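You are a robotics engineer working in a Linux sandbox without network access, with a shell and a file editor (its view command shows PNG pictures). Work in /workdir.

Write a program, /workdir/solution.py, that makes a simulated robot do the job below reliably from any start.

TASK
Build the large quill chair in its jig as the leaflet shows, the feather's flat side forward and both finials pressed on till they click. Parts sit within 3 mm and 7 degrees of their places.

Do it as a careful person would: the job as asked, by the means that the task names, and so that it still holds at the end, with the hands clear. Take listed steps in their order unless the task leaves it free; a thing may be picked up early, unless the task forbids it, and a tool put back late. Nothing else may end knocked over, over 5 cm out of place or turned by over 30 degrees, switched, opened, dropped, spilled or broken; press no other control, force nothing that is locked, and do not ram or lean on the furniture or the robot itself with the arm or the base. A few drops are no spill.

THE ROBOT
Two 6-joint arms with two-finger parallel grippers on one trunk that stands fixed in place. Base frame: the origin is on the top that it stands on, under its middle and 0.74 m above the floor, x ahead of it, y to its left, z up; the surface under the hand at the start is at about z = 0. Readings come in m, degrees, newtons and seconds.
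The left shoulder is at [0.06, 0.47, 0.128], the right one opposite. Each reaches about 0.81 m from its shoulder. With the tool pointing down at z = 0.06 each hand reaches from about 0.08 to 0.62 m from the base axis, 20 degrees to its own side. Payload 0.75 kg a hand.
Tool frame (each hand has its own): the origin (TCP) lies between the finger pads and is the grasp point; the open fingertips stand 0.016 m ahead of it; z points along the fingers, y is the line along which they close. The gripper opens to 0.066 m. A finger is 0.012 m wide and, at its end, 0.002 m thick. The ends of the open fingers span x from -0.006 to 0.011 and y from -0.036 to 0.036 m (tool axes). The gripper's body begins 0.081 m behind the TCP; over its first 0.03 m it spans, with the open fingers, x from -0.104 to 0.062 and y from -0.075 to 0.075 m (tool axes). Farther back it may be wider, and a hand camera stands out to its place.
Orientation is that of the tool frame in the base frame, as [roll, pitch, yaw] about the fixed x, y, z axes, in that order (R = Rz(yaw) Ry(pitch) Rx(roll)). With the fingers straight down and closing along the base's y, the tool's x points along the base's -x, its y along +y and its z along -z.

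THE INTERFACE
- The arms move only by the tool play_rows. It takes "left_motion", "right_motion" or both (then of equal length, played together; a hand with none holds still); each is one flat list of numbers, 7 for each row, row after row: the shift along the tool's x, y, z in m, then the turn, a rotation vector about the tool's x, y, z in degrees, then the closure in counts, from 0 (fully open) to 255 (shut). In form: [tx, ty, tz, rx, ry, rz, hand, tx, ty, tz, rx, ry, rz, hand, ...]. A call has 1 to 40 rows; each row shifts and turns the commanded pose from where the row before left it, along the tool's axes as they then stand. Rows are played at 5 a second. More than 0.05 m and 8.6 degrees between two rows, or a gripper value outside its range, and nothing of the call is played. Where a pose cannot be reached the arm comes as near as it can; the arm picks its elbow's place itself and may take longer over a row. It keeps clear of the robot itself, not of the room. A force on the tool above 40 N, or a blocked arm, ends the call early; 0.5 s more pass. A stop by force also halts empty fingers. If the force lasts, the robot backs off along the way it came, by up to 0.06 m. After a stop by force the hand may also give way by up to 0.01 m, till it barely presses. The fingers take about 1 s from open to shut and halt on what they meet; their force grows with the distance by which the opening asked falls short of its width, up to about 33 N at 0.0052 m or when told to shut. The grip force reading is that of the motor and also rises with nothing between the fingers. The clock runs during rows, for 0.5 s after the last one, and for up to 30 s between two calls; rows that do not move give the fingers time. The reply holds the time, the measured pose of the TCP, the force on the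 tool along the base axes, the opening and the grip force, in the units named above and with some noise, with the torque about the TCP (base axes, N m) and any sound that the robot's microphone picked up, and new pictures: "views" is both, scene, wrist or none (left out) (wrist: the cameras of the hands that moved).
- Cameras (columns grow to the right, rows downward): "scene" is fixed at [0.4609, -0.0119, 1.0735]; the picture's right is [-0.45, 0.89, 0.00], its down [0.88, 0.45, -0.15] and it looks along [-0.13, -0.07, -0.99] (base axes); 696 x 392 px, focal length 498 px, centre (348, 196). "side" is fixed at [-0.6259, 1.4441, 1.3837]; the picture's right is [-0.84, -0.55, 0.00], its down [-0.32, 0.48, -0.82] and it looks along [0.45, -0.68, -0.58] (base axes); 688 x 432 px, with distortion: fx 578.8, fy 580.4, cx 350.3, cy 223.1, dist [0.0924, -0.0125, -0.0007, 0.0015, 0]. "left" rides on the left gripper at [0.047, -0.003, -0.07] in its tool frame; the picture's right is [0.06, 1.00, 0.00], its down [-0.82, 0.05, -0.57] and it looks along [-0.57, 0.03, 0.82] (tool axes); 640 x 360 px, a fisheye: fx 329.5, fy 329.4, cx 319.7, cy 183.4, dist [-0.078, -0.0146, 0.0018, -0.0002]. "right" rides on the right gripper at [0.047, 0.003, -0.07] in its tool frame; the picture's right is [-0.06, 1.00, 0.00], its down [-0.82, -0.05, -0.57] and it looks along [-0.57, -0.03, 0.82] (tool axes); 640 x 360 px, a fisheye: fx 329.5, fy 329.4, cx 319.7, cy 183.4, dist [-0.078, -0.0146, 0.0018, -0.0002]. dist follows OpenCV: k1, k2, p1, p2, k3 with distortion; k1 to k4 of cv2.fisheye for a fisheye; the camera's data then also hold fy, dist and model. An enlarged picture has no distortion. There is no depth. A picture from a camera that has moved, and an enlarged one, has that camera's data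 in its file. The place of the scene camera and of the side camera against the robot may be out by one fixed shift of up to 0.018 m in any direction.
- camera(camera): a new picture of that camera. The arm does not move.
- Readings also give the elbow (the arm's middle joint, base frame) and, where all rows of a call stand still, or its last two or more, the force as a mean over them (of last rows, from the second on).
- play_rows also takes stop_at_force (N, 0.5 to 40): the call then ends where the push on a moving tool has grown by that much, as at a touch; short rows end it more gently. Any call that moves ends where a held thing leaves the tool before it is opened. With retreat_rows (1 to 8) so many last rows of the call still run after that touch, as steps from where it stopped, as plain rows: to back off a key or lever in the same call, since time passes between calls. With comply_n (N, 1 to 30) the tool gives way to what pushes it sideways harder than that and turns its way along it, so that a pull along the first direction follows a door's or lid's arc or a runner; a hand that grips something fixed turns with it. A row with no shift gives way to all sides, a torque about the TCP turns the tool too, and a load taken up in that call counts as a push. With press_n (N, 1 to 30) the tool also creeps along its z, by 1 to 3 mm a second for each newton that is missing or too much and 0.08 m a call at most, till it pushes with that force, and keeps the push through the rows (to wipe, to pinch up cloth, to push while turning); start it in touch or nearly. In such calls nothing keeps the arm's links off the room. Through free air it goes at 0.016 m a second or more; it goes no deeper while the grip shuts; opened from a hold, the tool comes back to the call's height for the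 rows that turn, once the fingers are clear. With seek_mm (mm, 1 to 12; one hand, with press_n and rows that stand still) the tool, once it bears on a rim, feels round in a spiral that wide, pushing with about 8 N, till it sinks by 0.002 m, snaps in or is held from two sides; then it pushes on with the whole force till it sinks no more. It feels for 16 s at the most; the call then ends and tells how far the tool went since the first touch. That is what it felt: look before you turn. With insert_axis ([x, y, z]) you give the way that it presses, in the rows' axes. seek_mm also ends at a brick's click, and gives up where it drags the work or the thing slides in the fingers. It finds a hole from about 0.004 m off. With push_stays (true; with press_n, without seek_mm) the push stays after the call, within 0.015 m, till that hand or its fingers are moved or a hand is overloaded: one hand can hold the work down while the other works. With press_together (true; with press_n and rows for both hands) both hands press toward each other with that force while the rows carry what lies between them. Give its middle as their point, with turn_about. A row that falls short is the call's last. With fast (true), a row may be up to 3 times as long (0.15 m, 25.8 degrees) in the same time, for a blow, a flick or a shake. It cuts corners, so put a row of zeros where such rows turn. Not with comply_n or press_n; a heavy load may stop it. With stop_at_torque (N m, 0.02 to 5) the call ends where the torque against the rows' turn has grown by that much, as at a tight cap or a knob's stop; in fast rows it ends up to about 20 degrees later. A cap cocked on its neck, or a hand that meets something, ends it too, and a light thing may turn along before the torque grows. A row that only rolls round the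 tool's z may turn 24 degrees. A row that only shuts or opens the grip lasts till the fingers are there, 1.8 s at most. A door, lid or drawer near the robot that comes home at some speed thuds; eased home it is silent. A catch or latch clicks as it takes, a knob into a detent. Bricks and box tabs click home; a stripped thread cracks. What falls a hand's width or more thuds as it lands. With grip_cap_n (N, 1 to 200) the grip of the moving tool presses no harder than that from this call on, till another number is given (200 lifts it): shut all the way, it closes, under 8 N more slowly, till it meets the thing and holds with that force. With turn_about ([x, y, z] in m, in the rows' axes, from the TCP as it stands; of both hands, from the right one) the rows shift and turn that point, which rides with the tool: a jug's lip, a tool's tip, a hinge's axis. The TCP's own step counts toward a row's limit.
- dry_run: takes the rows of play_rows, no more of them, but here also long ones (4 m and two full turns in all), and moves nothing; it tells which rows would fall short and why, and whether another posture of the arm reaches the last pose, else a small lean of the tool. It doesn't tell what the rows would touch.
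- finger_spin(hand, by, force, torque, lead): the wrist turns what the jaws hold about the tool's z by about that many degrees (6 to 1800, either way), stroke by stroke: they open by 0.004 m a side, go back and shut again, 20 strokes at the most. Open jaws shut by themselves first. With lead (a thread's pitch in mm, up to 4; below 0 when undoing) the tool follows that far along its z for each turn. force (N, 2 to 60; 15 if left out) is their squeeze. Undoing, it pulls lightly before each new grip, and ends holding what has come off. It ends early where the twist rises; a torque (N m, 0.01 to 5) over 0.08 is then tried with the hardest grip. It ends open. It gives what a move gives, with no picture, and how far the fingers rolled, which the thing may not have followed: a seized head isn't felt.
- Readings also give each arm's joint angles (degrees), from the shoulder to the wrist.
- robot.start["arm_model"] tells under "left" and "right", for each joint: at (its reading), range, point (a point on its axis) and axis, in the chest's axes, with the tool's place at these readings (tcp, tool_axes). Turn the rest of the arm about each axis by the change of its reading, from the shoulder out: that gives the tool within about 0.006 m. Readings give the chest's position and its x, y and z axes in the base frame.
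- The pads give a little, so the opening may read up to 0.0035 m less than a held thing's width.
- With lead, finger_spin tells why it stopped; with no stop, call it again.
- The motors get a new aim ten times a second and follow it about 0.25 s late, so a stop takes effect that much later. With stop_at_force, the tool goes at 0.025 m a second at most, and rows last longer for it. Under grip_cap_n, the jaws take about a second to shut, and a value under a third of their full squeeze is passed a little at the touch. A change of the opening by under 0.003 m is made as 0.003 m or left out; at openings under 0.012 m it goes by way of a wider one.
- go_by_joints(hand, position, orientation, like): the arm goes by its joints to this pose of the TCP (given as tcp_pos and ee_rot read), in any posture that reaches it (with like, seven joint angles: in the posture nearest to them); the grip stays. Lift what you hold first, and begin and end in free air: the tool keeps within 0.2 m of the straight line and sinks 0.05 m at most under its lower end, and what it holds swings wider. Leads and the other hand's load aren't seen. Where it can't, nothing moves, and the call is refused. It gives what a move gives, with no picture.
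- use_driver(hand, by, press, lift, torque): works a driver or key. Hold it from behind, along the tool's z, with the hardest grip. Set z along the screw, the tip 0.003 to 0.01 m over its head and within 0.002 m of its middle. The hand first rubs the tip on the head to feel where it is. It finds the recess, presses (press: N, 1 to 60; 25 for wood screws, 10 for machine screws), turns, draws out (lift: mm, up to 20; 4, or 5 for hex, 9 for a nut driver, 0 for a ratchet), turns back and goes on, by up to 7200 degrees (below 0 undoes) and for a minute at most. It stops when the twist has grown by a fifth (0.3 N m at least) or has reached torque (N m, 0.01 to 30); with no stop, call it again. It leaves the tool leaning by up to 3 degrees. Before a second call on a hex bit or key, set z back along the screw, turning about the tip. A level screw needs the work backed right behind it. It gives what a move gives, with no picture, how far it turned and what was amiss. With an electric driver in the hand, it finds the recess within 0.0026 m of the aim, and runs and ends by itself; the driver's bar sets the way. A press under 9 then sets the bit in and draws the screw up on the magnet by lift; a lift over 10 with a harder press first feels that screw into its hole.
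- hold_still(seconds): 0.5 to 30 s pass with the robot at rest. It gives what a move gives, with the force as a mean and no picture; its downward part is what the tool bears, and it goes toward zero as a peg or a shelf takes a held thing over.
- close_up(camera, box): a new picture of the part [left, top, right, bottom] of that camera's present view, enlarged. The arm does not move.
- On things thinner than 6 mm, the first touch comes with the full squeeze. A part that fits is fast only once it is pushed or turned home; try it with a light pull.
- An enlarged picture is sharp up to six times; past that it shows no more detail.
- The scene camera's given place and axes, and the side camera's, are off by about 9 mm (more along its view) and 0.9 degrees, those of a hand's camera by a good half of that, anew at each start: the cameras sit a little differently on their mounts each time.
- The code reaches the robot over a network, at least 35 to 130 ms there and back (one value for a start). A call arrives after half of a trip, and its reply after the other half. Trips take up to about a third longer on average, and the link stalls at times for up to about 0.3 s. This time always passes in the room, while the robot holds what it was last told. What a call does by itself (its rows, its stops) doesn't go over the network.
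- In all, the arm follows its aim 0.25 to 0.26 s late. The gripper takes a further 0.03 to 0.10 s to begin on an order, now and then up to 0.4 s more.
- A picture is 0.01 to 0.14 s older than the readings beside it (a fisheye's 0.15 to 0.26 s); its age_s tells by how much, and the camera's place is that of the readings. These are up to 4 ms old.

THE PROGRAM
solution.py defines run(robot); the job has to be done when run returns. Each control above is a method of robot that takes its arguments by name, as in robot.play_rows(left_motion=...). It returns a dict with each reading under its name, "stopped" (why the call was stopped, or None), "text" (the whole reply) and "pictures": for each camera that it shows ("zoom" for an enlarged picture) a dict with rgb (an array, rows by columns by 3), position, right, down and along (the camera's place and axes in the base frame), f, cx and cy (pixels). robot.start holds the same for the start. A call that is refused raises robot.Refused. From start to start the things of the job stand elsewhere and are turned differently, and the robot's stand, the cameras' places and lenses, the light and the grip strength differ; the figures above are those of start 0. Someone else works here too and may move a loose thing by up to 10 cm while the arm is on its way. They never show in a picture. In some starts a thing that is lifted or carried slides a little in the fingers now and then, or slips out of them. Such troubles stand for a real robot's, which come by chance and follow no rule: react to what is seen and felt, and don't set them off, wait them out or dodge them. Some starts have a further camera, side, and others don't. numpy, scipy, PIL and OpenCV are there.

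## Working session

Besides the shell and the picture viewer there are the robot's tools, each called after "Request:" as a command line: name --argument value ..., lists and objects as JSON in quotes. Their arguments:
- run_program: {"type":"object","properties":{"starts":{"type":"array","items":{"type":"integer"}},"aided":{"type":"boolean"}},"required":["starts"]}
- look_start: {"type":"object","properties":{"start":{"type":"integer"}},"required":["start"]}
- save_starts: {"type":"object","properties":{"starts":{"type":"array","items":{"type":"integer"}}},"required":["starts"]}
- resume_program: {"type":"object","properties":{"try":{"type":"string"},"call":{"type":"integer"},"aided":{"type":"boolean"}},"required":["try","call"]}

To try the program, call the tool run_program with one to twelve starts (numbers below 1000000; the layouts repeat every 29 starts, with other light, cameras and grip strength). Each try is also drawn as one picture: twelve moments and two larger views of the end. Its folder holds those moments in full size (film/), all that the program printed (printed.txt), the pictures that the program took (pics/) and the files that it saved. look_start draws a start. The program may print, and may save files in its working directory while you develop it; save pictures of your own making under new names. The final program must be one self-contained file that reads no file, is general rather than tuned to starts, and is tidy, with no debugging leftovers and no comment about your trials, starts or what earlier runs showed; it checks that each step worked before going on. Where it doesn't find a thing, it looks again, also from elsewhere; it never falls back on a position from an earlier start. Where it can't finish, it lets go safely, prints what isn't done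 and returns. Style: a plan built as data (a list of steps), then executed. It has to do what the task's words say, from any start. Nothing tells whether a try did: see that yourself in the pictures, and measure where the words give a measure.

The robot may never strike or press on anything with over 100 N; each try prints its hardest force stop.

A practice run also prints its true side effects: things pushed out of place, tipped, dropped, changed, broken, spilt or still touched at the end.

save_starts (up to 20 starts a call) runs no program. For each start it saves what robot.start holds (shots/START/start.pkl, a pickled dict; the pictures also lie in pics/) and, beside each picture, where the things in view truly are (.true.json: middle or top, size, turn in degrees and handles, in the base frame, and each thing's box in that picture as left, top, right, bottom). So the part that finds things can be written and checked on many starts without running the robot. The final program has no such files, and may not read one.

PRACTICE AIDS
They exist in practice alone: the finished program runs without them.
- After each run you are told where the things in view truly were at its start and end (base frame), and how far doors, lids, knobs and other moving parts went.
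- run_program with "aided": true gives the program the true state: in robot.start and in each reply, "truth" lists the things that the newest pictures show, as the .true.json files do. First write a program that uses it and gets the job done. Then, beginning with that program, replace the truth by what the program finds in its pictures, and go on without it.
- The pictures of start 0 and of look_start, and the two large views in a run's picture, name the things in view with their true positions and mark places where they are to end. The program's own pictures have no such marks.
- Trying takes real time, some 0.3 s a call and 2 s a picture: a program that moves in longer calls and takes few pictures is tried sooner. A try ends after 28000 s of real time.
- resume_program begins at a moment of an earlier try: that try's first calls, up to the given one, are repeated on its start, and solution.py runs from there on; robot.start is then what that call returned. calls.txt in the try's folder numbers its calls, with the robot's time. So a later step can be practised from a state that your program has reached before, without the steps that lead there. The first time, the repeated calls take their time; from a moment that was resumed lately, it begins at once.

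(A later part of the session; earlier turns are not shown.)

```bash
cd /workdir/dev; cat dbg.py; cat t17.py; cat t11.py; cat devlib.py; cat ed.py; sed -n 365,470p ../runs/050_start374377/log.txt | cut -c1-220
```

```text
# ======== development hook (not part of the final program)
import pickle, time, traceback, sys, os
np.set_printoptions(precision=1, suppress=True, linewidth=220)
LOG = open('log.txt', 'a', buffering=1)
class Proxy:
    def __init__(s, r, n=0): s.r, s.n, s.start, s.Refused, s.t, s.truth = r, n, r.start, r.Refused, 0, None
    def __getattr__(s, k):
        def f(**a):
            s.n += 1; o = getattr(s.r, k)(**a); s.t = o.get('t', s.t)
            snd = o.get('heard')
            if o.get('truth'): s.truth = o['truth']
            if snd or o.get('stopped'): log('   !!', o.get('stopped'), snd)
            return o
        return f
P = None; NPIC = [0]; KNOWN = set()
_print = print
def log(*a): _print(*[f'{x:.2f}' if isinstance(x, float) else x for x in a], file=LOG)
def tw(a, b): return to_twist(inv(a) @ b) * [1, 1, 1, 57.3, 57.3, 57.3]
def dump(b, arm, views, tag):
    NPIC[0] += 1; ims = [cv2.resize(draw(v, b.in_sight(v, arm)), (480, 480), interpolation=cv2.INTER_AREA) for v in views]
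    cv2.putText(ims[0], f'{NPIC[0]} {tag}', (3, 15), 0, .5, (0, 255, 255), 1); cv2.imwrite(f'v{NPIC[0]:03d}.jpg', np.hstack(ims)); return f'v{NPIC[0]}'
def hook(cls, name, after):
    f = getattr(cls, name)
    def g(*a, **k):
        t = time.process_time()
        try: r = f(*a, **k)
        except Trouble as e: log('   trouble in', name, e); raise
        after(r, time.process_time() - t, *a, **k); return r
    setattr(cls, name, g)
def _reg(r, t, b, arm, views, doubted=(), touching=False):
    u = [x for x in b.in_sight(views[0], arm) if x not in doubted and not x.rides]
    d = (views[0].pose @ inv(arm.eye))[:3, 3] - b.before[:3, 3]
    if len(arm.sights) > 6 or not r: log(f'  look#{P.n}', arm.hand[0], 'ok' if r else 'FAIL', 'T' * touching, f'{sum(x.matched for x in u):.0f}/{sum(x.seen for x in u)}', 'd', d, *[f'{x.name}:{x.share():.1f}' for x in u if x.seen > 25 and x.share() < .5], '' if r else dump(b, arm, views, 'fail'))
_r = Bench.register
def reg(b, arm, *a, **k): b.before = arm.tool(); return _r(b, arm, *a, **k)
Bench.register = reg; hook(Bench, 'register', _reg)
def true(part):
    T = P.truth['things'] if isinstance(P.truth, dict) else P.truth or []
    return ' '.join(f"TRUE {np.array(t['centre']) * 1000} {t.get('yaw')} {t.get('tilt')}" for t in T if part.name == 'feather' and part.name in t['name'])
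def _meas(r, t, b, arm, views, part, starts, cov, reach=6):
    who = sys._getframe(2).f_code.co_name
    if who == 'judge': return
    if who == 'refine': who = sys._getframe(3).f_code.co_name
    W = views[0].pose @ part.pose if part.rides else part.pose
    log('   meas', who, part.name, f'{r:.2f}/{part.seen}', 'd', tw(starts[0], part.pose), 'at', W[:3, 3], 'ax', W[:2, 2] * 57.3, f'yaw {yaw_of(W) / DEG:.1f}', dump(b, arm, views, who), true(part))
hook(Bench, 'measure', _meas)
def _fine(name):
    f0 = getattr(Arm, name)
    def g(arm, goal, *a, **k):
        p = (arm.eye @ arm.held.pose)[:3, 3] if arm.held else PAD; f = lambda: apply(arm.tool(), p) - apply(goal, p)
        b = f(); f0(arm, goal, *a, **k)
        log('    ' + name, a[1:2] or '', b, '->', f(), 'turn', turn_of(arm.tool()[:3, :3] @ goal[:3, :3].T) / DEG, f"Fz {arm.reply[arm.hand + '_wrist_force'][2]:.0f}")
    setattr(Arm, name, g)
_fine('creep'); _fine('press')
hook(Arm, 'grip', lambda r, t, arm, o, **k: log('    grip', o, 'width', arm.width))
def _choose(r, t, b, step, part):
    g, home = r[0], b.seating(step, step.home) if r[1] is None else r[1]
    if r[1] is not None: g = g._replace(twin=0); log(' RELAY')
    a, c = part.pose @ g.hold, part.twins(home)[g.twin] @ g.hold
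    hd = lambda T: f'head {np.arctan2(T[1, 1], T[0, 1]) / DEG - 90:.0f} lean {np.arcsin(-T[2, 0]) / DEG:.0f} q {(g.arm.solve(inv(g.arm.stand) @ T) / DEG).round()}'
    log(' choose', g.arm.hand, apply(g.hold, PAD), hd(a), '->', hd(c), 'short', g.short, 'cost', g.cost, 'opening', g.opening, f'{t:.0f}s')
hook(Builder, 'route', _choose)
hook(Builder, 'sits', lambda r, t, b, step, part, near=None: log('  sits', r, 'UNSEEN' if part.pose is None else tw(b.seating(step, step.home), part.pose), f'sd {part.cov[5, 5] ** .5 / DEG:.1f}'))
def _rev(r, t, b, plan):
    log('== 99 review', [s.name for s in r], 'call', P.n, 't', int(P.t), 'cpu', int(time.process_time()))
    for s in [s for s in plan if s.name in b.done]: p = b.done[s.name]; log('   ', s.name, tw(b.seating(s, s.home), p.pose), f'{p.matched:.0f}/{p.seen}', p.clicked)
    for a in b.arms: pass
hook(Builder, 'review', _rev)
for _n in ('put_back', 'set_down', 'release', 'open_up', 'regrip'): hook(Builder, _n, lambda r, t, *a, _n=_n: log('  did', _n))
hook(Builder, 'steady', lambda r, t, b, f: (lambda T: log(' steady', b.other(f.arm).hand, f'head {np.arctan2(T[1, 2], T[0, 2]) / DEG:.0f} lean {np.arccos(-T[2, 2]) / DEG:.0f} apart {hands_apart((T, 14), (f.tool(12), 35)):.0f} {t:.0f}s'))(b.other(f.arm).tool()))
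def print(*a): _print(*a); log('PRINT', *a)
def save(b, name):
    album, b.album, b.robot = b.album, [], None
    for a in b.arms: a.robot = None
    _K(open(f'state_{name}.pkl', 'wb')).dump((b, P.n, NPIC[0]))
    b.album, b.robot = album, P
    for a in b.arms: a.robot = P
class _K(pickle.Pickler):
    def persistent_id(s, o): return o.__name__ if isinstance(o, type) and o.__name__ in ('Builder', 'Arm', 'Part', 'Body', 'Shape', 'View', 'Step', 'Grasp') else None
class _U(pickle.Unpickler):
    def persistent_load(s, n): return globals()[n]
_perform = Builder.perform
def perform(b, step, part):
    k = PLAN.index(step)
    if part.tries == 1: part.tries = 0; save(b, k); part.tries = 1
    log(f'== {k} {step.name} call {P.n} t {P.t:.0f} cpu {time.process_time():.0f}')
    if k > LAST: raise SystemExit
    return _perform(b, step, part)
Builder.perform = perform
_run = run
def run(robot):
    global P
    P = Proxy(robot)
    try:
        if RESUME:
            b, P.n, NPIC[0] = _U(open(RESUME, 'rb')).load(); b.robot = P
            for a in b.arms: a.robot = P; a.steadies = False
            for p in b.parts: p.handles = KINDS[p.name][2]
            for p in b.parts: p.tries, p.colour = 0, KINDS[p.name][1]
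            b.losses = 0
            Builder.take_stock = lambda s: None; Builder.__init__ = lambda s, r: s.__dict__.update(b.__dict__)
        _run(P)
    except SystemExit: pass
    except Exception: log(traceback.format_exc()); print(traceback.format_exc()[-300:])
    log('end call', P.n, 't', P.t, 'cpu', time.process_time())
from devlib import *
import re
O=pickle.load(open('/workdir/runs/053_start406307/probe.pkl','rb'))
b=state('050_start406307',12); A={a.hand:a for a in b.arms}
B=hand_balls(66)
def feat(arm,q):
    T,ax,p=arm.chain(q); P=apply(T,B[:,:3]); r=B[:,3]; sh=arm.shoulder
    rad=np.hypot(*(P-sh)[:,:2].T)
    d=np.hypot(rad,np.maximum(P[:,2]-sh[2],0))-r
    k=d.argmin()
    u=p[2]-sh; s=np.clip((P-sh)@u/(u@u),0,1); du=np.linalg.norm(P-sh-s[:,None]*u,axis=1)-r
    w=p[3]-sh
    return d[k],B[k],P[k,2],du.min(),np.hypot(*w[:2]),w[2]+sh[2]
if __name__=='__main__':
  why=set(); F=[]; G=[]
  for hand,qs,text in O:
    m=re.search(r'\(row (\d+): ([^;]*)',text)
    if m:
        k=int(m[1]); why.add(m[2]); F.append((feat(A[hand],qs[k]),qs[k]/DEG,hand))
        G+=[(feat(A[hand],q),q/DEG) for q in qs[max(0,k-3):k]]
    else: G+=[(feat(A[hand],q),q/DEG) for q in qs[-1:]]
  print(why,len(F))
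  np.set_printoptions(precision=0)
  for f,q,h in sorted(F,key=lambda f:-f[0][0])[:40]: print(h[0],f'{f[0]:.0f}',f[1],f'z {f[2]:.0f} up {f[3]:.0f} wrist {f[4]:.0f} {f[5]:.0f}',q)
  print(np.percentile([g[0][0] for g in G],[0,5,25,50]))
  print(feat(A['right'],np.array([41.3,-27.1,159.4,-53.,30.6,-92.5])*DEG))
from devlib import *
for run,k in (('044_start29009',12),('044_start29009',13),('044_start87015',12),('044_start58013',12),('044_start58013',13),('044_start116026',12),('041_start500013',13)):
    try: b=state(run,k)
    except Exception as e: print(run,k,e); continue
    step=PLAN[k]; part=[p for p in b.parts if p.name=='finial'][k-12]
    if part.pose is None: print('nopose'); continue
    t=time.time(); B=b.bearings(step); print(run,k,[len(v) for v in B.values()],f'{time.time()-t:.1f}s',part.centre())
    t=time.time()
    try: g,pl=b.route(step,part)
    except Trouble as e: print(e); continue
    home=b.seating(step,step.home); c=part.twins(home)[g.twin]@g.hold
    print('  ',g.arm.hand,f'cost {g.cost:.1f}',None if pl is None else pl[:3,3],f'head {np.arctan2(c[1,2],c[0,2])/DEG:.0f} lean {np.arccos(-c[2,2])/DEG:.0f}',f'{time.time()-t:.1f}s')
import json,glob,pickle,os,sys,time
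for _f in sorted(glob.glob('/workdir/dev/p[0-9]*.py')): exec(compile(open(_f).read(),_f,'exec'))
np.set_printoptions(precision=2,suppress=True,linewidth=200)
def loadpic(f):
    c=json.load(open(f[:-3]+'json')); c['rgb']=cv2.imread(f)[...,::-1].copy(); return c
exec(open('/workdir/dev/draw.py').read())
def sheet(ims,n,name='m'):
    ims=list(ims)+[ims[0]*0]*(-len(ims)%n)
    cv2.imwrite(f'/workdir/pics/{name}.png',np.vstack([np.hstack(ims[i:i+n]) for i in range(0,len(ims),n)]))
class _U(pickle.Unpickler):
    def persistent_load(s, n): return globals()[n]
def state(run,k):
    b=_U(open(sorted(glob.glob(f'/workdir/runs/{run}*'))[0]+f'/state_{k}.pkl','rb')).load()[0]
    for a in b.arms: a.steadies=False
    for p in b.parts: p.handles,p.colour=KINDS[p.name][2],KINDS[p.name][1]
    return b
def pics(run,*calls):
    d=sorted(glob.glob(f'/workdir/runs/{run}*'))[0]; C=[int(l.split()[0]) for l in open(d+'/calls.txt') if 'close_up' in l]
    F=sorted(glob.glob(d+'/pics/*_zoom.png'),key=lambda f:int(os.path.basename(f).split('_')[0])); M=dict(zip(C[::-1],F[::-1]))
    return [loadpic(M[c]) for c in calls]
def relook(b,arm,run,calls,width=None,doubted=(),touching=False):
    views=[View(p) for p in pics(run,*calls)]
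    if width is not None: arm.width=width
    arm.q=arm.solve(views[0].given@inv(arm.mount))
    for v in views: block_fingers(v,arm.eye,arm.width)
    print('reg',b.register(arm,views,doubted,touching)); return views
def show(b,arm,views,size=480): return [cv2.resize(draw(v,b.in_sight(v,arm)),(size,size),interpolation=cv2.INTER_AREA) for v in views]
def sub(f,*pairs):
    f='/workdir/dev/'+f; s=open(f).read()
    for a,b in pairs:
        assert s.count(a)==1,(f,a,s.count(a)); s=s.replace(a,b)
    open(f,'w').write(s)
def between(f,a,b,new):
    f='/workdir/dev/'+f; s=open(f).read(); assert s.count(a)==1,(a,s.count(a)); i=s.index(a); j=s.index(b,i) if b else len(s)
    open(f,'w').write(s[:i]+new+s[j:])
  look#435 r ok  171/171 d [ 0.2 -0.2  0. ] 
   meas inspect finial 0.91/182 d [-0.2 -0.   0.1 -0.5  0.6  0. ] at [ 188.8 -294.7    6.5] ax [-10.5  56.2] yaw 106.9 v83 
   meas inspect finial 0.91/182 d [-0.1  0.   0.   0.1  0.2  0. ] at [ 188.8 -294.7    6.6] ax [-10.4  56.2] yaw 106.7 v84 
 RELAY
 choose right [-4.5  0.  12.6] head -259 lean 4 q [ 23.  39.  72.   4.  69. -78.] -> head 0 lean 5 q [ 62.  12. 115.  -6.  51.  66.] short 0.00 cost 7.60 opening 28 3s
    grip 28 width 28.10
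  look#439 r ok  228/263 d [-0.5 -0.5 -0.3] 
   meas grab finial 0.86/292 d [ 0.1 -0.  -0.1  0.  -0.1  0. ] at [ 188.8 -294.8    6.5] ax [-10.4  56.2] yaw 106.6 v85 
    creep  [ 0.4 -0.4 17.1] -> [0.1 0.9 1. ] turn [-0.1 -0.2 -0. ] Fz -1
    creep  [ 0.1  0.9 16.5] -> [-0.3 -0.2  0.4] turn [-0.  0. -0.] Fz -1
    grip 0 width 13.30
  look#445 r ok T 95/109 d [-0.3  0.1  0.3] 
   meas grab finial 0.79/261 d [-0.3 -0.1  0.3 -0.7 -0.2  0. ] at [ 188.6 -294.6    6.8] ax [-11.2  56. ] yaw 106.1 v86 
  look#448 r ok  279/310 d [ 0.4 -0.3  0. ] 
   meas check_hold finial 0.79/64 d [ 0.2  0.   0.1  0.  -0.7 -0. ] at [-113.4 -180.4   35.2] ax [57. -0.] yaw -0.1 v87 
    creep  [-1.1 -0.3  9.8] -> [-0.6  0.8  1.5] turn [0.2 0.  0. ] Fz -0
    creep  [-0.6  0.8 10.5] -> [-0.4  1.3  0.1] turn [ 0.1 -0.1  0.1] Fz -0
    grip 35.30 width 35.20
    creep  [  2.6   0.1 -34.9] -> [ 0.2  0.3 -1.5] turn [-0.2  0.   0.1] Fz -2
    grip 66 width 65.90
  look#457 r ok  819/937 d [-0.2 -0.1  0.1] 
   meas inspect finial 0.88/250 d [-0.1  1.  -0.4  0.5  1.  -0. ] at [-113.  -179.    16.6] ax [57.2 -0.5] yaw 0.1 v88 
   meas inspect finial 0.87/251 d [-0.1 -0.  -0.   0.   0.   0. ] at [-113.  -179.    16.7] ax [57.2 -0.5] yaw 0.1 v89 
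 choose right [-3.4  0.  15.5] head -1 lean -36 q [45. 29. 96. 26. 82. 37.] -> head 75 lean 50 q [ 56.  19.  75.  22.  40. -29.] short 0.00 cost 4.28 opening 28 1s
    grip 28 width 28.10
  look#461 r ok  445/489 d [-0.3 -0.4  0. ] 
   meas grab finial 0.88/213 d [ 0.2  0.   0.1 -0.2  0.1 -0. ] at [-112.9 -179.    16.5] ax [57.2 -0.3] yaw 0.1 v90 
    creep  [19.8 -0.2 11.9] -> [ 1.2 -0.7 -2.5] turn [-0.3  0.1  0.2] Fz -4
    creep  [ 1.2 -0.7 13. ] -> [-0.   0.7  3. ] turn [ 0.3 -0.3  0.1] Fz -0
    creep  [-0.   0.7  3. ] -> [-0.6  0.4  1.1] turn [ 0.1 -0.  -0. ] Fz -0
    grip 0 width 13.30
  look#468 r ok T 227/240 d [-0.3 -0.1 -0. ] 
   meas grab finial 0.84/144 d [-0.3 -0.1  0.2 -0.3 -0.5 -0. ] at [-112.7 -178.7   16.8] ax [57.1 -0.1] yaw 2.1 v91 
    grip 6 width 5.60
  look#472 l ok  468/543 d [-0.8  0.9 -0.3] 
    creep  [-1.7 -0.1  3.8] -> [-0.6 -0.3 -0.7] turn [-0.   0.6 -0. ] Fz 3
    press (8,) [-0.6 -0.3  8.3] -> [-1.6  1.6  0.9] turn [0.7 0.8 0.5] Fz 14
 steady left head -8 lean 73 apart 46 2s
    creep  [ 0.9  0.4 11.9] -> [-0.6 -0.2  0.3] turn [-0.1  0.1 -0. ] Fz 1
  look#478 r ok  583/821 d [-0.1  0.2  0.5] post:0.3 crest:0.4 
   meas check_hold finial 0.89/84 d [ 0.2  0.1  0.   0.1 -0.3  0. ] at [  6.7  35.4 245.7] ax [ 0.1 -0.2] yaw 75.3 v92 
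   meas look crest 0.55/251 d [-0.9  0.6 -0.1 -0.7  0.9  0.8] at [  6.7  -0.2 209.7] ax [-0.2  0.7] yaw 1.0 v93 
   meas look crest 0.84/237 d [-0.   3.4  0.  -0.3  0.1 -0.2] at [  6.6   3.2 209.7] ax [-0.1  1. ] yaw 0.9 v94 
    creep  [ 0.9 -4.  10.3] -> [-0.5  0.   0.7] turn [0.1 0.1 0.2] Fz 2
    press (5,) [-0.5  0.   7.2] -> [ 0.8 -1.  -5.2] turn [-0.9 -0.1  0.2] Fz 0
  look#482 r ok T 594/668 d [-0.8 -0.2  0.7] 
   meas check_hold finial 0.82/112 d [ 0.3  0.1  0.   0.1 -1.1  0. ] at [  6.   38.1 223.7] ax [-0.4  0.1] yaw 76.1 v95 
    press (11,) [ 0.3 -0.8  1.3] -> [ 0.5 -1.7 -1.2] turn [-0.6 -0.1 -0. ] Fz 0
  look#485 r ok T 630/700 d [-0.6 -0.4  0.6] 
   meas check_hold finial 0.71/77 d [ 1.7  0.3  3.2  0.6 -2.4  0. ] at [  6.5  38.6 224.3] ax [-0.  -0.8] yaw 75.5 v96 
    press (13,) [ 0.6 -0.2  1.4] -> [ 0.6 -1.5 -1.7] turn [-0.4  0.   0.1] Fz 2
  look#488 r ok T 642/723 d [-0.6 -0.1  0.5] 
   meas check_hold finial 0.48/58 d [ 3.8 -0.2  4.   0.  -2.  -0. ] at [  7.7  41.1 225. ] ax [-0.6 -1.5] yaw 75.3 v97 
   meas check_hold finial 0.69/74 d [-4.2 -0.   0.8 -0.1  2.1 -0.1] at [  6.7  37.1 225.7] ax [-0.1  0.5] yaw 75.2 v98 
    press (15,) [ 0.4 -2.   1.5] -> [ 1.  -1.1  0.9] turn [ 0.  -0.3  0.1] Fz -2
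  look#491 r ok T 524/658 d [-0.2  1.  -0.2] 
   meas check_hold finial 0.72/61 d [ 0.4  0.1 -0.3  0.2  1.8  0. ] at [  7.6  39.4 224.1] ax [0.4 1.5] yaw 74.8 v99 
    press (18,) [ 0.6 -0.6  2.2] -> [ 2.  -1.5  2.2] turn [ 0.1 -0.3  0. ] Fz 2
  look#494 r ok T 490/652 d [-1.1  0.6 -0.2] 
   meas check_hold finial 0.75/61 d [ 2.2  0.1 -0.4 -0.  -1.7  0. ] at [  8.7  39.9 224.2] ax [-1.7 -3.5] yaw 74.0 v100 
    press (21,) [2.1 0.2 2.1] -> [ 0.9 -2.7  1.9] turn [-0.2 -0.3  0.1] Fz 2
  look#497 r ok T 628/736 d [-0.6  0.5  0.4] 
   meas check_hold finial 0.74/71 d [ 1.1  0.1 -0.4 -0.2  2.6  0. ] at [  7.8  35.8 224.5] ax [0.8 4.3] yaw 73.4 v101 
    grip 33.80 width 34.00
    creep  [  7.2  23.9 -24.5] -> [ 0.3 -0.3 -3.8] turn [-0.3  0.5  0.1] Fz -2
  look#504 r ok  566/667 d [ 0.4 -0.2  1.9] 
   meas sits finial 0.89/212 d [-0.4 -0.5  2.1  1.9 -0.5 -0. ] at [  6.9  37.4 223.3] ax [-0.5 -1.9] yaw -0.9 v102 
  sits False [-0.4 -0.5  2.1  1.9 -0.5 -0. ] sd 1.5
== 12 first finial call 504 t 1002 cpu 171
    grip 66 width 65.90
  look#509 l ok  1183/1307 d [-0.5  0.4  0.5] 
   meas sits finial 0.86/198 d [-0.2  0.2  1.5  0.4  0.3  0. ] at [  7.1  36.2 223.1] ax [ 0.3 -0.4] yaw -0.9 v103 
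  sits False [-0.2  0.2  1.5  0.4  0.3  0. ] sd 1.5
    grip 28 width 28.10
  look#513 l ok  1533/1665 d [-0.6  0.   0.6] 
   meas grab finial 0.89/243 d [-0.4  0.1  0.2 -0.8 -0.3 -0. ] at [  6.7  36.3 223.3] ax [0.  0.4] yaw -0.9 v104 
    creep  [-2.6 17.6 15. ] -> [-0.2  2.2  0.2] turn [ 0.1 -0.3  0.1] Fz 1
    creep  [-0.2  2.2 15.7] -> [ 1.  -0.3  1.8] turn [-0.3 -0.1  0.2] Fz 0
    creep  [ 1.  -0.3  1.8] -> [ 0.3  0.3 -0.2] turn [ 0.   0.  -0.2] Fz -2
    grip 0 width 13.30
  look#520 l ok T 864/935 d [-1.2 -0.2  0.3] 
   meas grab finial 0.86/158 d [ 0.   0.3  0.4 -0.4 -0.2 -0. ] at [  6.3  36.5 223.6] ax [-0.2  0.7] yaw -1.0 v105 
  did regrip
    grip 6 width 5.90
  look#523 r ok  628/733 d [ 0.5 -0.5 -0.3] pad:0.5 
    creep  [-0.7 -0.1  8.1] -> [-0.3 -0.5  2.8] turn [ 0.5 -0.  -0.1] Fz 1
    press (8,) [-0.3 -0.5 11.8] -> [-0.7 -2.1  0. ] turn [-0.3  0.9 -0.4] Fz 13
 steady right head 13 lean 73 apart 66 2s
   !! None snap
    press (11,) [0.5 0.9 1.8] -> [ 2.1 -0.1  0. ] turn [-0.1 -0.4  0.2] Fz 4
    grip 35.30 width 35.20
    creep  [  4.6 -17.1 -30.2] -> [ 0.6 -1.1 -7. ] turn [0.6 0.6 0.1] Fz -4
  look#533 l ok  1563/1665 d [-1.2 -0.5  2.6] 
   meas sits finial 0.91/244 d [-0.4  0.3  1.1 -0.9 -0.3  0. ] at [  6.3  36.  222.6] ax [-0.3  0.9] yaw -0.3 v106 
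  sits True [-0.4  0.3  1.1 -0.9 -0.3  0. ] sd 1.5
== 13 second finial call 533 t 1073 cpu 178
    grip 66 width 65.90
  look#538 r ok  225/230 d [-0.2 -0.1 -0.1] 
   meas inspect finial 0.94/190 d [-0.   2.2  1.7 -2.1  0.2 -0. ] at [ -24.  -440.     6.5] ax [-48.7 -30. ] yaw -148.1 v107 
   meas inspect finial 0.93/190 d [-0. -0.  0. -0.  0. -0.] at [ -24.  -440.     6.5] ax [-48.7 -30. ] yaw -148.2 v108 
 choose right [-4.2  0.  14.1] head -148 lean -16 q [  5. -12. 150.  15.  28. 142.] -> head -240 lean 70 q [ 36.  27.  74.  72.  79. -98.] short 0.00 cost 8.79 opening 28 1s
    grip 28 width 28.10
  look#542 r ok  60/60 d [ 0.  -0.5  0.1] 
   meas grab finial 0.91/211 d [ 0.1  0.  -0.2 -0.1 -0.5 -0. ] at [ -23.8 -439.9    6.5] ax [-48.6 -30. ] yaw -148.2 v109 
    creep  [-8.3 -6.5 19.5] -> [ 0.6 -1.1  0.2] turn [-0.1 -0.   0.2] Fz -2
    creep  [ 0.6 -1.1 15.7] -> [1.6 0.2 1.2] turn [ 0.2  0.1 -0.1] Fz -0
```

```bash
cd /workdir/dev; sed -n 470,600p ../runs/050_start374377/log.txt | cut -c1-200; grep -h "choose" ../runs/0{44,45,46,47,48,49,50}_*/log.txt | grep -E "\[ ?-?[0-9.]+ +-?[0-9.]+ +1[0-9.]+\]" | grep "opening \(2[0-9]\|3[0-9]\)" | head -0
```

```text
    creep  [ 0.6 -1.1 15.7] -> [1.6 0.2 1.2] turn [ 0.2  0.1 -0.1] Fz -0
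    creep  [1.6 0.2 1.2] -> [-0.1  0.2 -0.1] turn [ 0.1 -0.1  0.1] Fz -4
    grip 0 width 13.30
  look#549 r ok T 40/40 d [-0.3 -0.4 -0. ] 
   meas grab finial 0.86/241 d [-0.2  0.1  0.1  0.5 -0.1 -0. ] at [ -24.  -439.8    6.7] ax [-48.8 -29.7] yaw -146.8 v110 
    grip 6 width 6.70
  look#553 l ok  436/541 d [-1.   0.7 -0.5] 
    creep  [-0.1  1.6  4.2] -> [-0.6  0.  -1.9] turn [0.2 0.4 0.3] Fz 0
    press (8,) [-0.6  0.   7.1] -> [-1.6  0.5  1.5] turn [0.6 0.6 0.3] Fz 13
 steady left head -8 lean 73 apart 72 2s
    creep  [0.4 0.3 2.9] -> [ 0.7 -0.4 -1.6] turn [-0.4 -0.3  0. ] Fz -4
  look#560 r ok  487/562 d [-0.6 -0.1  0.4] 
   meas check_hold finial 0.91/203 d [-0.7 -0.1 -0.4 -0.3  0.3  0. ] at [  6.7 -37.4 242.9] ax [-0.7  0.5] yaw 119.7 v111 
   meas look crest 0.89/303 d [-0.   0.1 -0.   0.   0.  -0. ] at [  5.6   1.4 209.7] ax [-0.5 -0.1] yaw -0.7 v112 
    creep  [ 2.4 -3.   7.6] -> [-0.3 -0.6  2. ] turn [ 0.1 -0.1  0.2] Fz -2
    press (5,) [-0.3 -0.6  8.5] -> [ 0.6 -2.3 -7.9] turn [-1.6 -1.   0.2] Fz 6
  look#564 r ok T 539/730 d [-5.4  9.2  0.4] feather:0.4 
   meas check_hold finial 0.42/114 d [ 0.  -0.4  0.3 -0.5 -0.2 -0. ] at [  0.6 -27.1 221.2] ax [-1.6  1.5] yaw 119.1 v113 
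   meas check_hold finial 0.53/124 d [-2.9  0.   0.2 -0.2  3.2  0.2] at [  2.  -29.6 221.4] ax [-3.3  4.2] yaw 119.3 v114 
    press (11,) [ 1.9 -3.9 -0.7] -> [-0.2 -0.  -0.5] turn [-0.4 -0.5 -0. ] Fz 0
  look#567 r ok T 504/630 d [-3.8  6.2 -0.3] feather:0.5 
   meas check_hold finial 0.70/74 d [-7.5 -0.6 -6.7  0.1  6.9 -0.2] at [  3.7 -32.1 213.6] ax [-1.8  3.9] yaw 117.7 v115 
    creep  [  1.8  -3.6 -24.9] -> [ 0.   1.  -1.3] turn [-0.1 -0.  -0.1] Fz -2
  look#570 r ok  363/423 d [-1.   0.4  0.4] 
   meas check_hold finial 0.33/181 d [10.6  0.5 10.1  0.2 -8.2  0.1] at [ -1.1 -24.3 248. ] ax [ 4.2 -7. ] yaw 119.7 v116 
   meas check_hold finial 0.33/179 d [-0.1  0.1 -0.   0.2 -0.1 -0.1] at [ -1.1 -24.5 248. ] ax [ 4.3 -7. ] yaw 119.5 v117 
   meas check_hold finial 0.49/126 d [ 0.5  0.2 -0.4  0.2 -2.4 -0. ] at [ -6.8 -14.1 255.7] ax [ 28.8 -49. ] yaw 123.5 v118 
   meas look crest 0.87/247 d [ 0.  -0.1 -0.  -0.1 -0.   0.1] at [  5.8   1.1 209.8] ax [-0.3 -0.2] yaw -0.2 v119 
PRINT second finial: the finial has turned in the fingers
   trouble in put_back there is no place to lay the finial
PRINT second finial: there is no place to lay the finial
   trouble in set_down there is no place to set the finial down
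PRINT second finial: there is no place to set the finial down
   !! None thud
    grip 35.30 width 35.20
    creep  [-16.8  29.6  -8.1] -> [ 0.   1.8 -2.9] turn [-0.2  0.4  0. ] Fz -1
  did release
  did open_up
    grip 66 width 65.50
  look#583 l ok  3924/4384 d [-0.9 -0.6  0.5] finial:0.0 
    grip 66 width 65.90
  look#589 r ok  4209/4733 d [-0.3  0.4  0.1] finial:0.1 
  look#593 l ok  2185/2502 d [-0.7 -0.3  0.5] finial:0.1 
   meas sits feather 0.73/171 d [ 0.1  0.1  0.1 -0.6 -0.3 -0.5] at [  7.1  -0.  124.9] ax [-0.3  0.6] yaw -0.6 v120 
  sits True [ 0.1  0.1  0.1 -0.6 -0.3 -0.5] sd 0.4
== 99 review [] call 593 t 1215 cpu 193
    rear right leg [0.1 0.2 0.1 0.2 0.1 0.1] 0/0 False
    front right leg [ 0.  -0.1  0.3  0.2 -0.   0.1] 0/0 False
    rear left leg [-0.1  0.2  0.4 -0.2  0.2  0.1] 0/0 False
    front left leg [-0.   0.6  0.5  0.2 -0.1  0.1] 0/0 False
    stretcher [ 0.1 -0.5 -0.2 -0.6 -0.4 -0.1] 0/0 False
    seat [-0.3 -0.1 -0.5 -0.   0.1 -0.1] 216/250 False
    pad [-0.4  0.4 -0.2  1.2 -0.2  0.3] 148/182 False
    left post [ 0.1 -0.3  0.1 -0.2 -0.2  0.2] 232/273 False
    right post [ 0.4 -0.2  0.2  0.1 -0.1 -0.1] 163/192 False
    back rail [ 0.3 -0.4 -0.2 -0.1 -1.1 -0.3] 349/373 False
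    feather [ 0.1  0.1  0.1 -0.6 -0.3 -0.5] 127/171 False
    crest [ 0.6 -0.1  0.  -0.  -1.6  0.1] 208/257 False
    first finial [-0.5 -0.2  0.5 -0.3  0.2 -0.6] 90/104 True
== 13 second finial call 593 t 1215 cpu 193
  look#597 r ok  1334/1545 d [-0.5 -0.1  0.4] 
   meas sits finial 0.21/199 d [-0.2  0.1 -0.1 -0.9 -1.1 -0. ] at [  6.9 -35.3 221.9] ax [-1.1  0.9] yaw 0.4 v121 
  look#600 r ok  973/1069 d [0.1 0.2 0.4] 
   meas sits finial 0.33/130 d [ 0.   0.1 -6.4 -0.5  0.3  0. ] at [  7.4 -35.4 215.5] ax [0.3 0.5] yaw 0.6 v122 
  look#603 r ok  1890/2053 d [-0.2  0.1  0. ] 
   meas sits finial 0.42/150 d [-0.2 -0.  -6.3  0.3 -0.4 -0. ] at [  6.9 -35.5 215.7] ax [-0.4 -0.3] yaw 0.4 v123 
  sits False UNSEEN sd 1.5
  look#606 r ok  155/165 d [ 0.3 -0.4  0.3] 
   meas inspect finial 0.03/183 d [ 0.   1.3 -0.7  0.3 -0.   0. ] at [ 187.6 -295.7    6.3] ax [-9.7 56.3] yaw 106.1 v124 
  look#609 l ok  1136/1313 d [-0.  -0.  -0.1] 
  look#611 l ok  929/975 d [-0.4  0.1 -0.4] 
  look#613 l ok  528/562 d [ 0.1  0.8 -0.2] 
  look#615 l ok  570/597 d [-0.1  0.2 -0.2] 
  look#617 l ok  823/1011 d [-0.1  0.   0.2] pad:0.0 
  look#619 l ok  1158/1461 d [-0.6 -0.7  0.5] 
  look#621 l ok  858/939 d [-0.1  0.6 -0.1] 
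  look#624 r ok  1063/1199 d [-0.2  0.1 -0.2] 
  look#626 r ok  760/789 d [-0.4 -0.4 -0. ] 
  look#628 r ok  461/470 d [-0.1 -0.2  0.2] 
  look#630 r ok  429/452 d [-0.1 -0.1 -0.2] 
  look#632 r ok  947/1066 d [ 0.1 -0.2  0.1] 
  look#634 r ok  1183/1467 d [-0.2 -0.1  0.1] 
  look#636 r ok  656/755 d [ 0.  -0.3  0.1] jig:0.4 
  look#639 r ok  735/871 d [-0.2 -0.1  0. ] 
   meas inspect finial 0.89/182 d [-0.2  0.2  0.2  0.7  0.5  0. ] at [  16.2 -129.2   16.6] ax [-48.6  29.9] yaw 148.2 v125 
   meas inspect finial 0.89/182 d [-0.1  0.1  0.   0.1  0.2  0. ] at [  16.1 -129.3   16.8] ax [-48.6  30.1] yaw 148.2 v126 
 RELAY
 choose right [-4.5  0.  10.1] head 58 lean 0 q [50. 31. 83.  5. 66. -9.] -> head -90 lean 0 q [ 62.  11. 116.  -6.  51. 157.] short 0.00 cost 12.56 opening 33.20 4s
    grip 33.20 width 32.90
  look#643 r ok  473/569 d [ 0.2 -0.5 -0.1] 
   meas grab finial 0.77/209 d [ 0.1  0.1 -0.5 -0.4 -0.9 -0. ] at [  16.5 -129.6   16.7] ax [-48.7  29.7] yaw 148.2 v127 
    creep  [ 2.8 -2.1 20.4] -> [-0.6 -0.8 -0.5] turn [-0.2  0.   0.1] Fz -1
    creep  [-0.6 -0.8 15. ] -> [-0.6  1.3  1.4] turn [ 0.2 -0.4  0.1] Fz -2
    creep  [-0.6  1.3  1.4] -> [0.1 0.1 0.8] turn [-0. -0.  0.] Fz -0
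    grip 0 width 19.60
  look#650 r ok T 243/298 d [-0.5  0.3  0.1] 
   meas grab finial 0.82/150 d [-0.3 -0.2  0.3 -0.3  1.  -0. ] at [  15.9 -128.9   17.1] ax [-49.   29.4] yaw 147.7 v128 
   !! stopped in row 9 (right hand): the held thing left the tool; the commanded pose is now the measured one None
PRINT second finial: the right arm stopped: stopped in row 9 (right hand): the held thing left the tool; the commanded pose is now the measured one
  did open_up
    grip 22.00 width 21.80
    creep  [ -2.6   1.5 -34.9] -> [-0.5 -1.1 -5.6] turn [-0.7  0.7  0.1] Fz -2
  did release
  did open_up
  look#661 l ok  3900/4365 d [-0.8 -0.3  0.6] finial:0.1 
    grip 66 width 65.90
  look#667 r ok  4122/4553 d [-0.3  0.1  0.1] 
  look#671 l ok  2154/2471 d [-0.7 -0.4  0.5] finial:0.1 
   meas sits feather 0.71/166 d [ 0.1  0.1  0.  -0.5 -0.2 -0.7] at [  7.    0.  124.9] ax [-0.2  0.5] yaw -0.8 v129 
  sits True [ 0.1  0.1  0.  -0.5 -0.2 -0.7] sd 0.4
== 99 review [] call 671 t 1370 cpu 216
    rear right leg [ 0.3  0.9  0.1  1.2 -0.3  0.1] 0/0 False
    front right leg [ 0.  -0.2  0.3  0.  -0.   0.1] 0/0 False
    rear left leg [-0.1  0.2  0.4 -0.2  0.1  0.1] 0/0 False
    front left leg [-0.   0.6  0.6  0.2 -0.1  0.1] 0/0 False
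    stretcher [-0.  -0.6 -0.2 -0.4 -0.2 -0.3] 0/0 False
    seat [-0.4 -0.3 -0.4 -0.   0.1 -0.3] 209/241 False
    pad [-0.4  0.3 -0.3  1.4 -0.3  0.3] 148/178 False
    left post [ 0.1 -0.3  0.1 -0.2 -0.2  0.1] 230/271 False
    right post [ 0.4 -0.2  0.2  0.  -0.1 -0.1] 165/191 False
    back rail [ 0.3 -0.4 -0.1 -0.1 -1.  -0.3] 346/374 False
    feather [ 0.1  0.1  0.  -0.5 -0.2 -0.7] 119/166 False
    crest [ 0.6 -0.  -0.  -0.  -1.6  0.1] 208/260 False
    first finial [-0.4 -0.3  0.5 -0.3  0.4 -0.6] 89/103 True
== 13 second finial call 671 t 1370 cpu 216
  look#675 r ok  1065/1284 d [-0.3  0.4  0.4] 
   meas inspect finial 0.11/198 d [ -0.   -0.4   0.5 -19.9   0.7  -0. ] at [  16.3 -129.5   44.7] ax [-56.2  11. ] yaw 150.6 v130 
   meas inspect finial 0.66/145 d [ 0.1 -0.2 -0.1  0.4  1.  -0. ] at [  17.  -134.7   16.3] ax [-43.2  37.6] yaw -157.0 v131 
   meas inspect finial 0.93/157 d [-0.2 -4.6  0.8 -8.7 -3.   0.3] at [  19.4 -130.7   16.4] ax [-48.3  30.7] yaw 156.9 v132 
 RELAY
 choose right [-3.5  0.  12.6] head -32 lean -3 q [50. 31. 84.  4. 66. 81.] -> head -180 lean -5 q [  62.   12.  116.   -6.   51. -113.] short 0.00 cost 16.44 opening 28 4s
```

```bash
cd /workdir/runs; for d in 04[4-9]_* 050_*; do [ -f $d/log.txt ] || continue; echo "## $d"; awk '/^== 12/{f=1} f' $d/log.txt | grep -E "^==|choose|RELAY|press \([0-9]+,\)|!!|PRINT|did " | grep -v "press (8,)" | sed -E 's/turn \[.*//; s/opening.*//; s/ short 0.00//' | awk '{ if ($1=="press") printf "%s ", $2; else if ($1=="!!") printf "[%s] ", $0; else if ($1=="==") printf "\n  %s %s: ", $2, $3; else if ($1=="choose") {sub(/.*->/,"->"); printf "%s ", $0} else printf "%s ", $0 }' | tr -s ' ' | cut -c1-250; echo; done
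```

```text
## 044_start116026

 12 first: -> head 75 lean 60 q [ 39. -6. 113. 62. 33. -76.] cost 9.54 (5,) [ !! None snap] (11,) 
 13 second: [ !! None thud, thud] -> head -241 lean 70 q [ 18. 13. 97. 68. 92. -111.] cost 8.36 PRINT second finial: the left hand does not bear on the pad did put_back did open_up 
 99 review: 
 10 feather: PRINT feather: the feather is not to be found did open_up did open_up 
 99 review: 
 10 feather: PRINT feather: there is no way to take the feather did open_up did open_up 
 99 review: 
 10 feather: PRINT feather: the feather is not to be found did open_up did open_up 
 99 review: 
 10 feather: PRINT feather: the feather is not to be found did open_up did open_up 
 99 review: 
 10 feather: PRINT feather: the feather is not to be found did open_up did open_up 
 99 review: 
 10 feather: PRINT feather: the feather is not to be found did open_up did open_up 
 99 review: PRINT Stopped: the feather could not be fitted. PRINT Not done: feather, first finial, second finial. 

## 044_start29009

 12 first: -> head 75 lean 50 q [ 54. 20. 72. 23. 41. -31.] cost 3.83 (5,) (11,) [ !! None snap] (13,) 
 13 second: -> head 59 lean 50 q [54. 7. 92. 6. 31. -7.] cost 3.74 (5,) (5,) (5,) (5,) (5,) (5,) (5,) (5,) (5,) (5,) (5,) (5,) PRINT second finial: the finial does not go in did put_back did open_up 
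 99 review: 
 13 second: -> head 60 lean 50 q [54. 7. 92. 7. 32. -9.] cost 3.96 (5,) (11,) [ !! None snap] (13,) 
 99 review: PRINT The chair is built. 

## 044_start58013

 12 first: RELAY -> head 0 lean 5 q [ 59. 10. 117. -6. 50. 61.] cost 7.20 RELAY -> head 0 lean -5 q [ 54. 14. 113. 5. 57. 50.] cost 7.56 -> head 75 lean 50 q [ 54. 17. 77. 26. 41. -35.] cost 4.12 (5,) [ !! None snap] (11,) 
 13 second: [ !! None thud, thud, thud, thud] -> head 60 lean 50 q [ 54. 5. 95. 11. 31. -15.] cost 3.65 PRINT second finial: the left hand does not bear on the pad did put_back did open_up 
 99 review: 
 10 feather: PRINT feather: there is no way to take the feather did open_up did open_up 
 99 review: 
 7 left: PRINT left post: there is no way to take the post did open_up did open_up 
 99 review: 
 7 left: PRINT left post: there is no way to take the post did open_up did open_up 
 99 review: 
 7 left: PRINT left post: there is no way to take the post did open_up did open_up 
 99 review: 
 7 left: PRINT left post: there is no way to take the post did open_up did open_up 
 99 review: 
 7 left: PRINT left post: there is no way to take the post did open_up did open_up 
 99 review: 
 7 left: PRINT left post: there is no way to take the post did open_up did open_up 
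 99 review: 
 7 left: PRINT left post: there is no way to take the post did open_up did open_up 
 99 review: PRINT Stopped: the left post could not be fitted. PRINT Not done: left post, right post, back rail, feather, crest, first finial, second finial. 

## 044_start87015

 12 first: -> head 75 lean 50 q [ 39. -3. 104. 41. 43. -57.] cost 6.10 (5,) [ !! None snap] (11,) 
 13 second: -> head 45 lean 50 q [ 44. -16. 118. -0. 28. 0.] cost 4.62 (5,) (11,) [ !! None snap] (13,) 
 99 review: PRINT The chair is built. 

## 045_start116026

## 046_start116026

 12 first: -> head -30 lean 70 q [ 75. 30. 69. -67. 102. 105.] cost 10.97 PRINT first finial: there is no way to hold the chair down did open_up did put_back did open_up 
 99 review: 
 12 first: RELAY -> head 0 lean -15 q [ 34. 2. 131. 10. 60. 30.] cost 10.54 -> head 75 lean 50 q [ 42. -3. 105. 38. 40. -53.] cost 5.33 (5,) [ !! None snap] (11,) 
 13 second: -> head 44 lean 50 q [ 48. -17. 118. -9. 29. 11.] cost 4.63 (5,) (11,) [ !! None snap] (13,) 
 99 review: PRINT The chair is built. 

## 047_start118953

 12 first: -> head 75 lean 50 q [ 57. 19. 75. 21. 39. -28.] cost 4.01 (5,) [ !! None snap] (11,) 
 13 second: RELAY -> head 90 lean -0 q [ 64. 12. 115. -6. 51. -23.] cost 12.47 -> head 60 lean 50 q [58. 6. 93. 3. 31. -4.] cost 3.93 (5,) (5,) (11,) PRINT second finial: the finial is not seen in the fingers [ !! None thud] did release did open_up 
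 99 review: 
 10 feather: did regrip (4,) 
 10 feather: did regrip (4,) PRINT feather: the feather is not seen in its place did open_up did open_up PRINT Stopped: the chair has come apart. PRINT Not done: pad, feather, first finial, second finial. 

## 047_start150865

 12 first: -> head 75 lean 50 q [ 53. 19. 75. 27. 42. -36.] cost 4.15 (5,) (11,) [ !! None snap] (13,) 
 13 second: -> head 60 lean 50 q [ 53. 6. 94. 12. 32. -16.] cost 4.70 PRINT second finial: the left hand does not bear on the pad did put_back did open_up 
 99 review: 
 10 feather: did regrip (4,) 
 13 second: -> head 60 lean 50 q [ 52. 5. 94. 12. 32. -16.] cost 6.49 PRINT second finial: the left hand does not bear on the pad did put_back did open_up 
 99 review: 
 13 second: -> head -241 lean 70 q [ 34. 29. 70. 71. 84. -98.] cost 8.00 PRINT second finial: the left hand does not bear on the pad did put_back did open_up 
 99 review: 
 13 second: -> head -241 lean 80 q [ 32. 31. 75. 81. 85. -105.] cost 9.39 PRINT second finial: the left hand does not bear on the pad did put_back did open_up 
 99 review: 
 13 second: -> head 59 lean 50 q [ 53. 5. 94. 11. 31. -14.] cost 7.84 PRINT second finial: the left hand does not bear on the pad did put_back did open_up 
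 99 review: 
 13 second: -> head 59 lean 50 q [ 53. 5. 94. 12. 32. -15.] cost 9.16 PRINT second finial: the left hand does not bear on the pad did put_back did open_up 
 99 review: 
 13 second: -> head 75 lean 60 q [ 45. 6. 99. 57. 32. -69.] cost 7.89 PRINT second finial: the left hand does not bear on the pad did put_back did open_up 
 99 review: 
 13 second: -> head -255 lean 70 q [ 35. 20. 86. 75. 67. -99.] cost 7.49 PRINT second finial: the left hand does not bear on the pad did put_back did open_up 
 99 review: PRINT Stopped: the second finial could not be fitted. PRINT Not done: second finial. 

## 047_start182797

 12 first: -> head 75 lean 50 q [ 55. 25. 66. 24. 44. -32.] cost 4.22 (5,) (11,) [ !! None snap] (13,) 
 13 second: -> head 60 lean 50 q [ 54. 11. 87. 9. 33. -12.] cost 5.48 [ !! stopped in row 23 (left hand): the force on the tool passed its limit at 40 N (the readings are from after the stop); the commanded pose is now the measured one None] PRINT se
 99 review: 
 13 second: -> head 60 lean 50 q [ 55. 10. 87. 8. 33. -11.] cost 6.33 [ !! stopped in row 27 (left hand): the force on the tool passed its limit at 40 N (the readings are from after the stop); the commanded pose is now the measured one None] PRINT se
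 99 review: 
 10 feather: PRINT feather: the feather is not to be found did open_up did open_up 
 99 review: 
 10 feather: PRINT feather: the feather is not to be found did open_up did open_up 
 99 review: 
 10 feather: PRINT feather: the feather is not to be found did open_up did open_up 
 99 review: 
 10 feather: PRINT feather: the feather is not to be found did open_up did open_up 
 99 review: 
 10 feather: PRINT feather: the feather is not to be found did open_up did open_up 
 99 review: 
 10 feather: PRINT feather: the feather is not to be found did open_up did open_up 
 99 review: 
 10 feather: PRINT feather: the feather is not to be found did open_up did open_up 
 99 review: PRINT Stopped: the feather could not be fitted. PRINT Not done: feather, first finial, second finial. 

## 047_start214728

 12 first: -> head 75 lean 50 q [ 54. 21. 72. 25. 42. -34.] cost 4.97 (5,) (11,) [ !! None snap] (13,) 
 13 second: -> head 60 lean 50 q [ 54. 8. 91. 10. 32. -12.] cost 3.97 PRINT second finial: the left hand does not bear on the pad did put_back did open_up 
 99 review: 
 13 second: -> head 59 lean 50 q [ 54. 8. 91. 9. 32. -12.] cost 4.68 PRINT second finial: the left hand does not bear on the pad did put_back did open_up 
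 99 review: 
 13 second: -> head 59 lean 50 q [ 54. 8. 91. 9. 32. -12.] cost 4.49 PRINT second finial: the left hand does not bear on the pad did put_back did open_up 
 99 review: 
 13 second: -> head 59 lean 50 q [ 54. 8. 91. 9. 32. -12.] cost 5.54 PRINT second finial: the left hand does not bear on the pad did put_back did open_up 
 99 review: 
 13 second: -> head 59 lean 50 q [ 54. 8. 91. 9. 32. -11.] cost 5.76 PRINT second finial: the left hand does not bear on the pad did put_back did open_up 
 99 review: 
 13 second: -> head 60 lean 50 q [ 54. 8. 91. 10. 32. -13.] cost 4.10 PRINT second finial: the left hand does not bear on the pad did put_back did open_up 
 99 review: 
 13 second: -> head 60 lean 50 q [ 54. 8. 91. 9. 32. -12.] cost 7.11 PRINT second finial: the left hand does not bear on the pad did put_back did open_up 
 99 review: 
 13 second: -> head 59 lean 50 q [ 54. 8. 91. 9. 32. -12.] cost 5.75 PRINT second finial: the left hand does not bear on the pad did put_back did open_up 
 99 review: PRINT Stopped: the second finial could not be fitted. PRINT Not done: second finial. 

## 048_start150865

 12 first: -> head 75 lean 50 q [ 53. 19. 75. 27. 42. -36.] cost 4.15 (5,) [ !! None snap] (11,) 
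 13 second: -> head 60 lean 50 q [ 53. 5. 94. 12. 32. -15.] cost 4.73 (5,) (11,) [ !! None snap] (13,) 
 99 review: PRINT The chair is built. 

## 049_start246650

 12 first: -> head 74 lean 60 q [ 40. -3. 110. 61. 34. -75.] cost 8.53 (5,) [ !! None snap] (11,) 
 13 second: -> head 45 lean 50 q [ 48. -15. 116. -5. 28. 6.] cost 4.75 (5,) [ !! None snap] (11,) 
 99 review: PRINT The chair is built. 

## 049_start278580

 12 first: RELAY -> head 0 lean -5 q [ 53. 17. 107. 5. 59. 48.] cost 6.84 -> head 75 lean 50 q [ 53. 22. 70. 27. 43. -36.] cost 4.17 (5,) (11,) [ !! None snap] (13,) 
 13 second: -> head 60 lean 40 q [ 53. 13. 79. 7. 49. -12.] cost 4.72 (5,) (5,) (11,) [ !! None snap] (13,) 
 99 review: PRINT The chair is built. 

## 049_start310514

 12 first: -> head 75 lean 50 q [ 42. 4. 95. 39. 43. -55.] cost 7.24 (5,) (11,) [ !! None snap] (13,) 
 13 second: -> head 45 lean 50 q [ 47. -9. 111. 0. 28. -0.] cost 4.19 (5,) (11,) [ !! None snap] (13,) 
 99 review: PRINT The chair is built. 

## 049_start342446

 12 first: -> head 76 lean 50 q [ 54. 19. 74. 27. 42. -36.] cost 4.12 (5,) (11,) [ !! None snap] (13,) 
 13 second: -> head 60 lean 50 q [ 54. 6. 93. 12. 32. -15.] cost 5.12 (5,) (11,) [ !! None snap] (13,) 
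 99 review: PRINT The chair is built. 

## 050_start374377

 12 first: RELAY -> head 0 lean 5 q [ 62. 12. 115. -6. 51. 66.] cost 7.60 -> head 75 lean 50 q [ 56. 19. 75. 22. 40. -29.] cost 4.28 (5,) (11,) (13,) (15,) (18,) (21,) 
 12 first: did regrip [ !! None snap] (11,) 
 13 second: -> head -240 lean 70 q [ 36. 27. 74. 72. 79. -98.] cost 8.79 (5,) (11,) PRINT second finial: the finial has turned in the fingers PRINT second finial: there is no place to lay the finial PRINT second finial: there is no place to set the f
 99 review: 
 13 second: RELAY -> head -90 lean 0 q [ 62. 11. 116. -6. 51. 157.] cost 12.56 [ !! stopped in row 9 (right hand): the held thing left the tool; the commanded pose is now the measured one None] PRINT second finial: the right arm stopped: stopped in r
 99 review: 
 13 second: RELAY -> head -180 lean -5 q [ 62. 12. 116. -6. 51. -113.] cost 16.44 -> head 75 lean 60 q [ 49. 5. 100. 53. 28. -63.] cost 7.21 (5,) (11,) (13,) (15,) (18,) (21,) 
 13 second: did regrip (11,) [ !! None snap] (13,) 
 99 review: PRINT The chair is built. 

## 050_start406307

 12 first: -> head 75 lean 50 q [ 53. 18. 76. 24. 40. -32.] cost 7.67 PRINT first finial: the right arm refused: row 1 steps farther than a row can; nothing moved did open_up did open_up 
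 99 review: 
 12 first: -> head 75 lean 60 q [ 52. 15. 86. 43. 27. -51.] cost 8.22 PRINT first finial: the right arm refused: row 1 steps farther than a row can; nothing moved did put_back did open_up 
 99 review: 
 12 first: -> head 75 lean 50 q [ 53. 18. 76. 25. 41. -33.] cost 8.74 PRINT first finial: the right arm refused: row 1 steps farther than a row can; nothing moved PRINT first finial: the right arm does not reach PRINT first finial: the right arm does
 99 review: 
 12 first: -> head 75 lean 50 q [ 53. 18. 76. 24. 40. -32.] cost 7.48 PRINT first finial: the fingers close to 0 mm on the finial did open_up did open_up 
 99 review: 
 12 first: -> head 75 lean 60 q [ 52. 15. 86. 43. 27. -51.] cost 8.15 PRINT first finial: the right arm refused: row 1 steps farther than a row can; nothing moved did put_back did open_up 
 99 review: 
 12 first: RELAY -> head -225 lean -15 q [ 65. 16. 111. -16. 60. -60.] cost 10.61 -> head 75 lean 60 q [ 52. 15. 86. 44. 27. -52.] cost 7.07 PRINT first finial: the fingers close to 0 mm on the finial did open_up did open_up 
 99 review: 
 12 first: -> head 75 lean 50 q [ 53. 18. 76. 24. 40. -32.] cost 7.00 PRINT first finial: the fingers close to 0 mm on the finial did open_up did open_up 
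 99 review: 
 12 first: -> head 75 lean 50 q [ 53. 19. 75. 24. 40. -32.] cost 6.40 PRINT first finial: the fingers close to 0 mm on the finial did open_up did open_up 
 99 review: PRINT Stopped: the first finial could not be fitted. PRINT Not done: first finial, second finial. 

## 050_start438238

 12 first: -> head 76 lean 50 q [ 40. -2. 103. 42. 44. -59.] cost 5.80 (5,) [ !! None snap] (11,) 
 13 second: -> head 45 lean 50 q [ 45. -16. 117. 2. 28. -3.] cost 4.65 (5,) (5,) (5,) (5,) (5,) (5,) (11,) (13,) [ !! None snap] (15,) 
 99 review: PRINT The chair is built. 

## 050_start470168

 12 first: -> head 75 lean 50 q [ 51. 21. 71. 28. 44. -38.] cost 4.33 (5,) (5,) (5,) (11,) [ !! None snap] (13,) 
 13 second: -> head 60 lean 50 q [ 50. 8. 90. 15. 33. -19.] cost 4.18 (5,) (5,) (11,) [ !! None snap] (13,) 
 99 review: PRINT The chair is built. 
```

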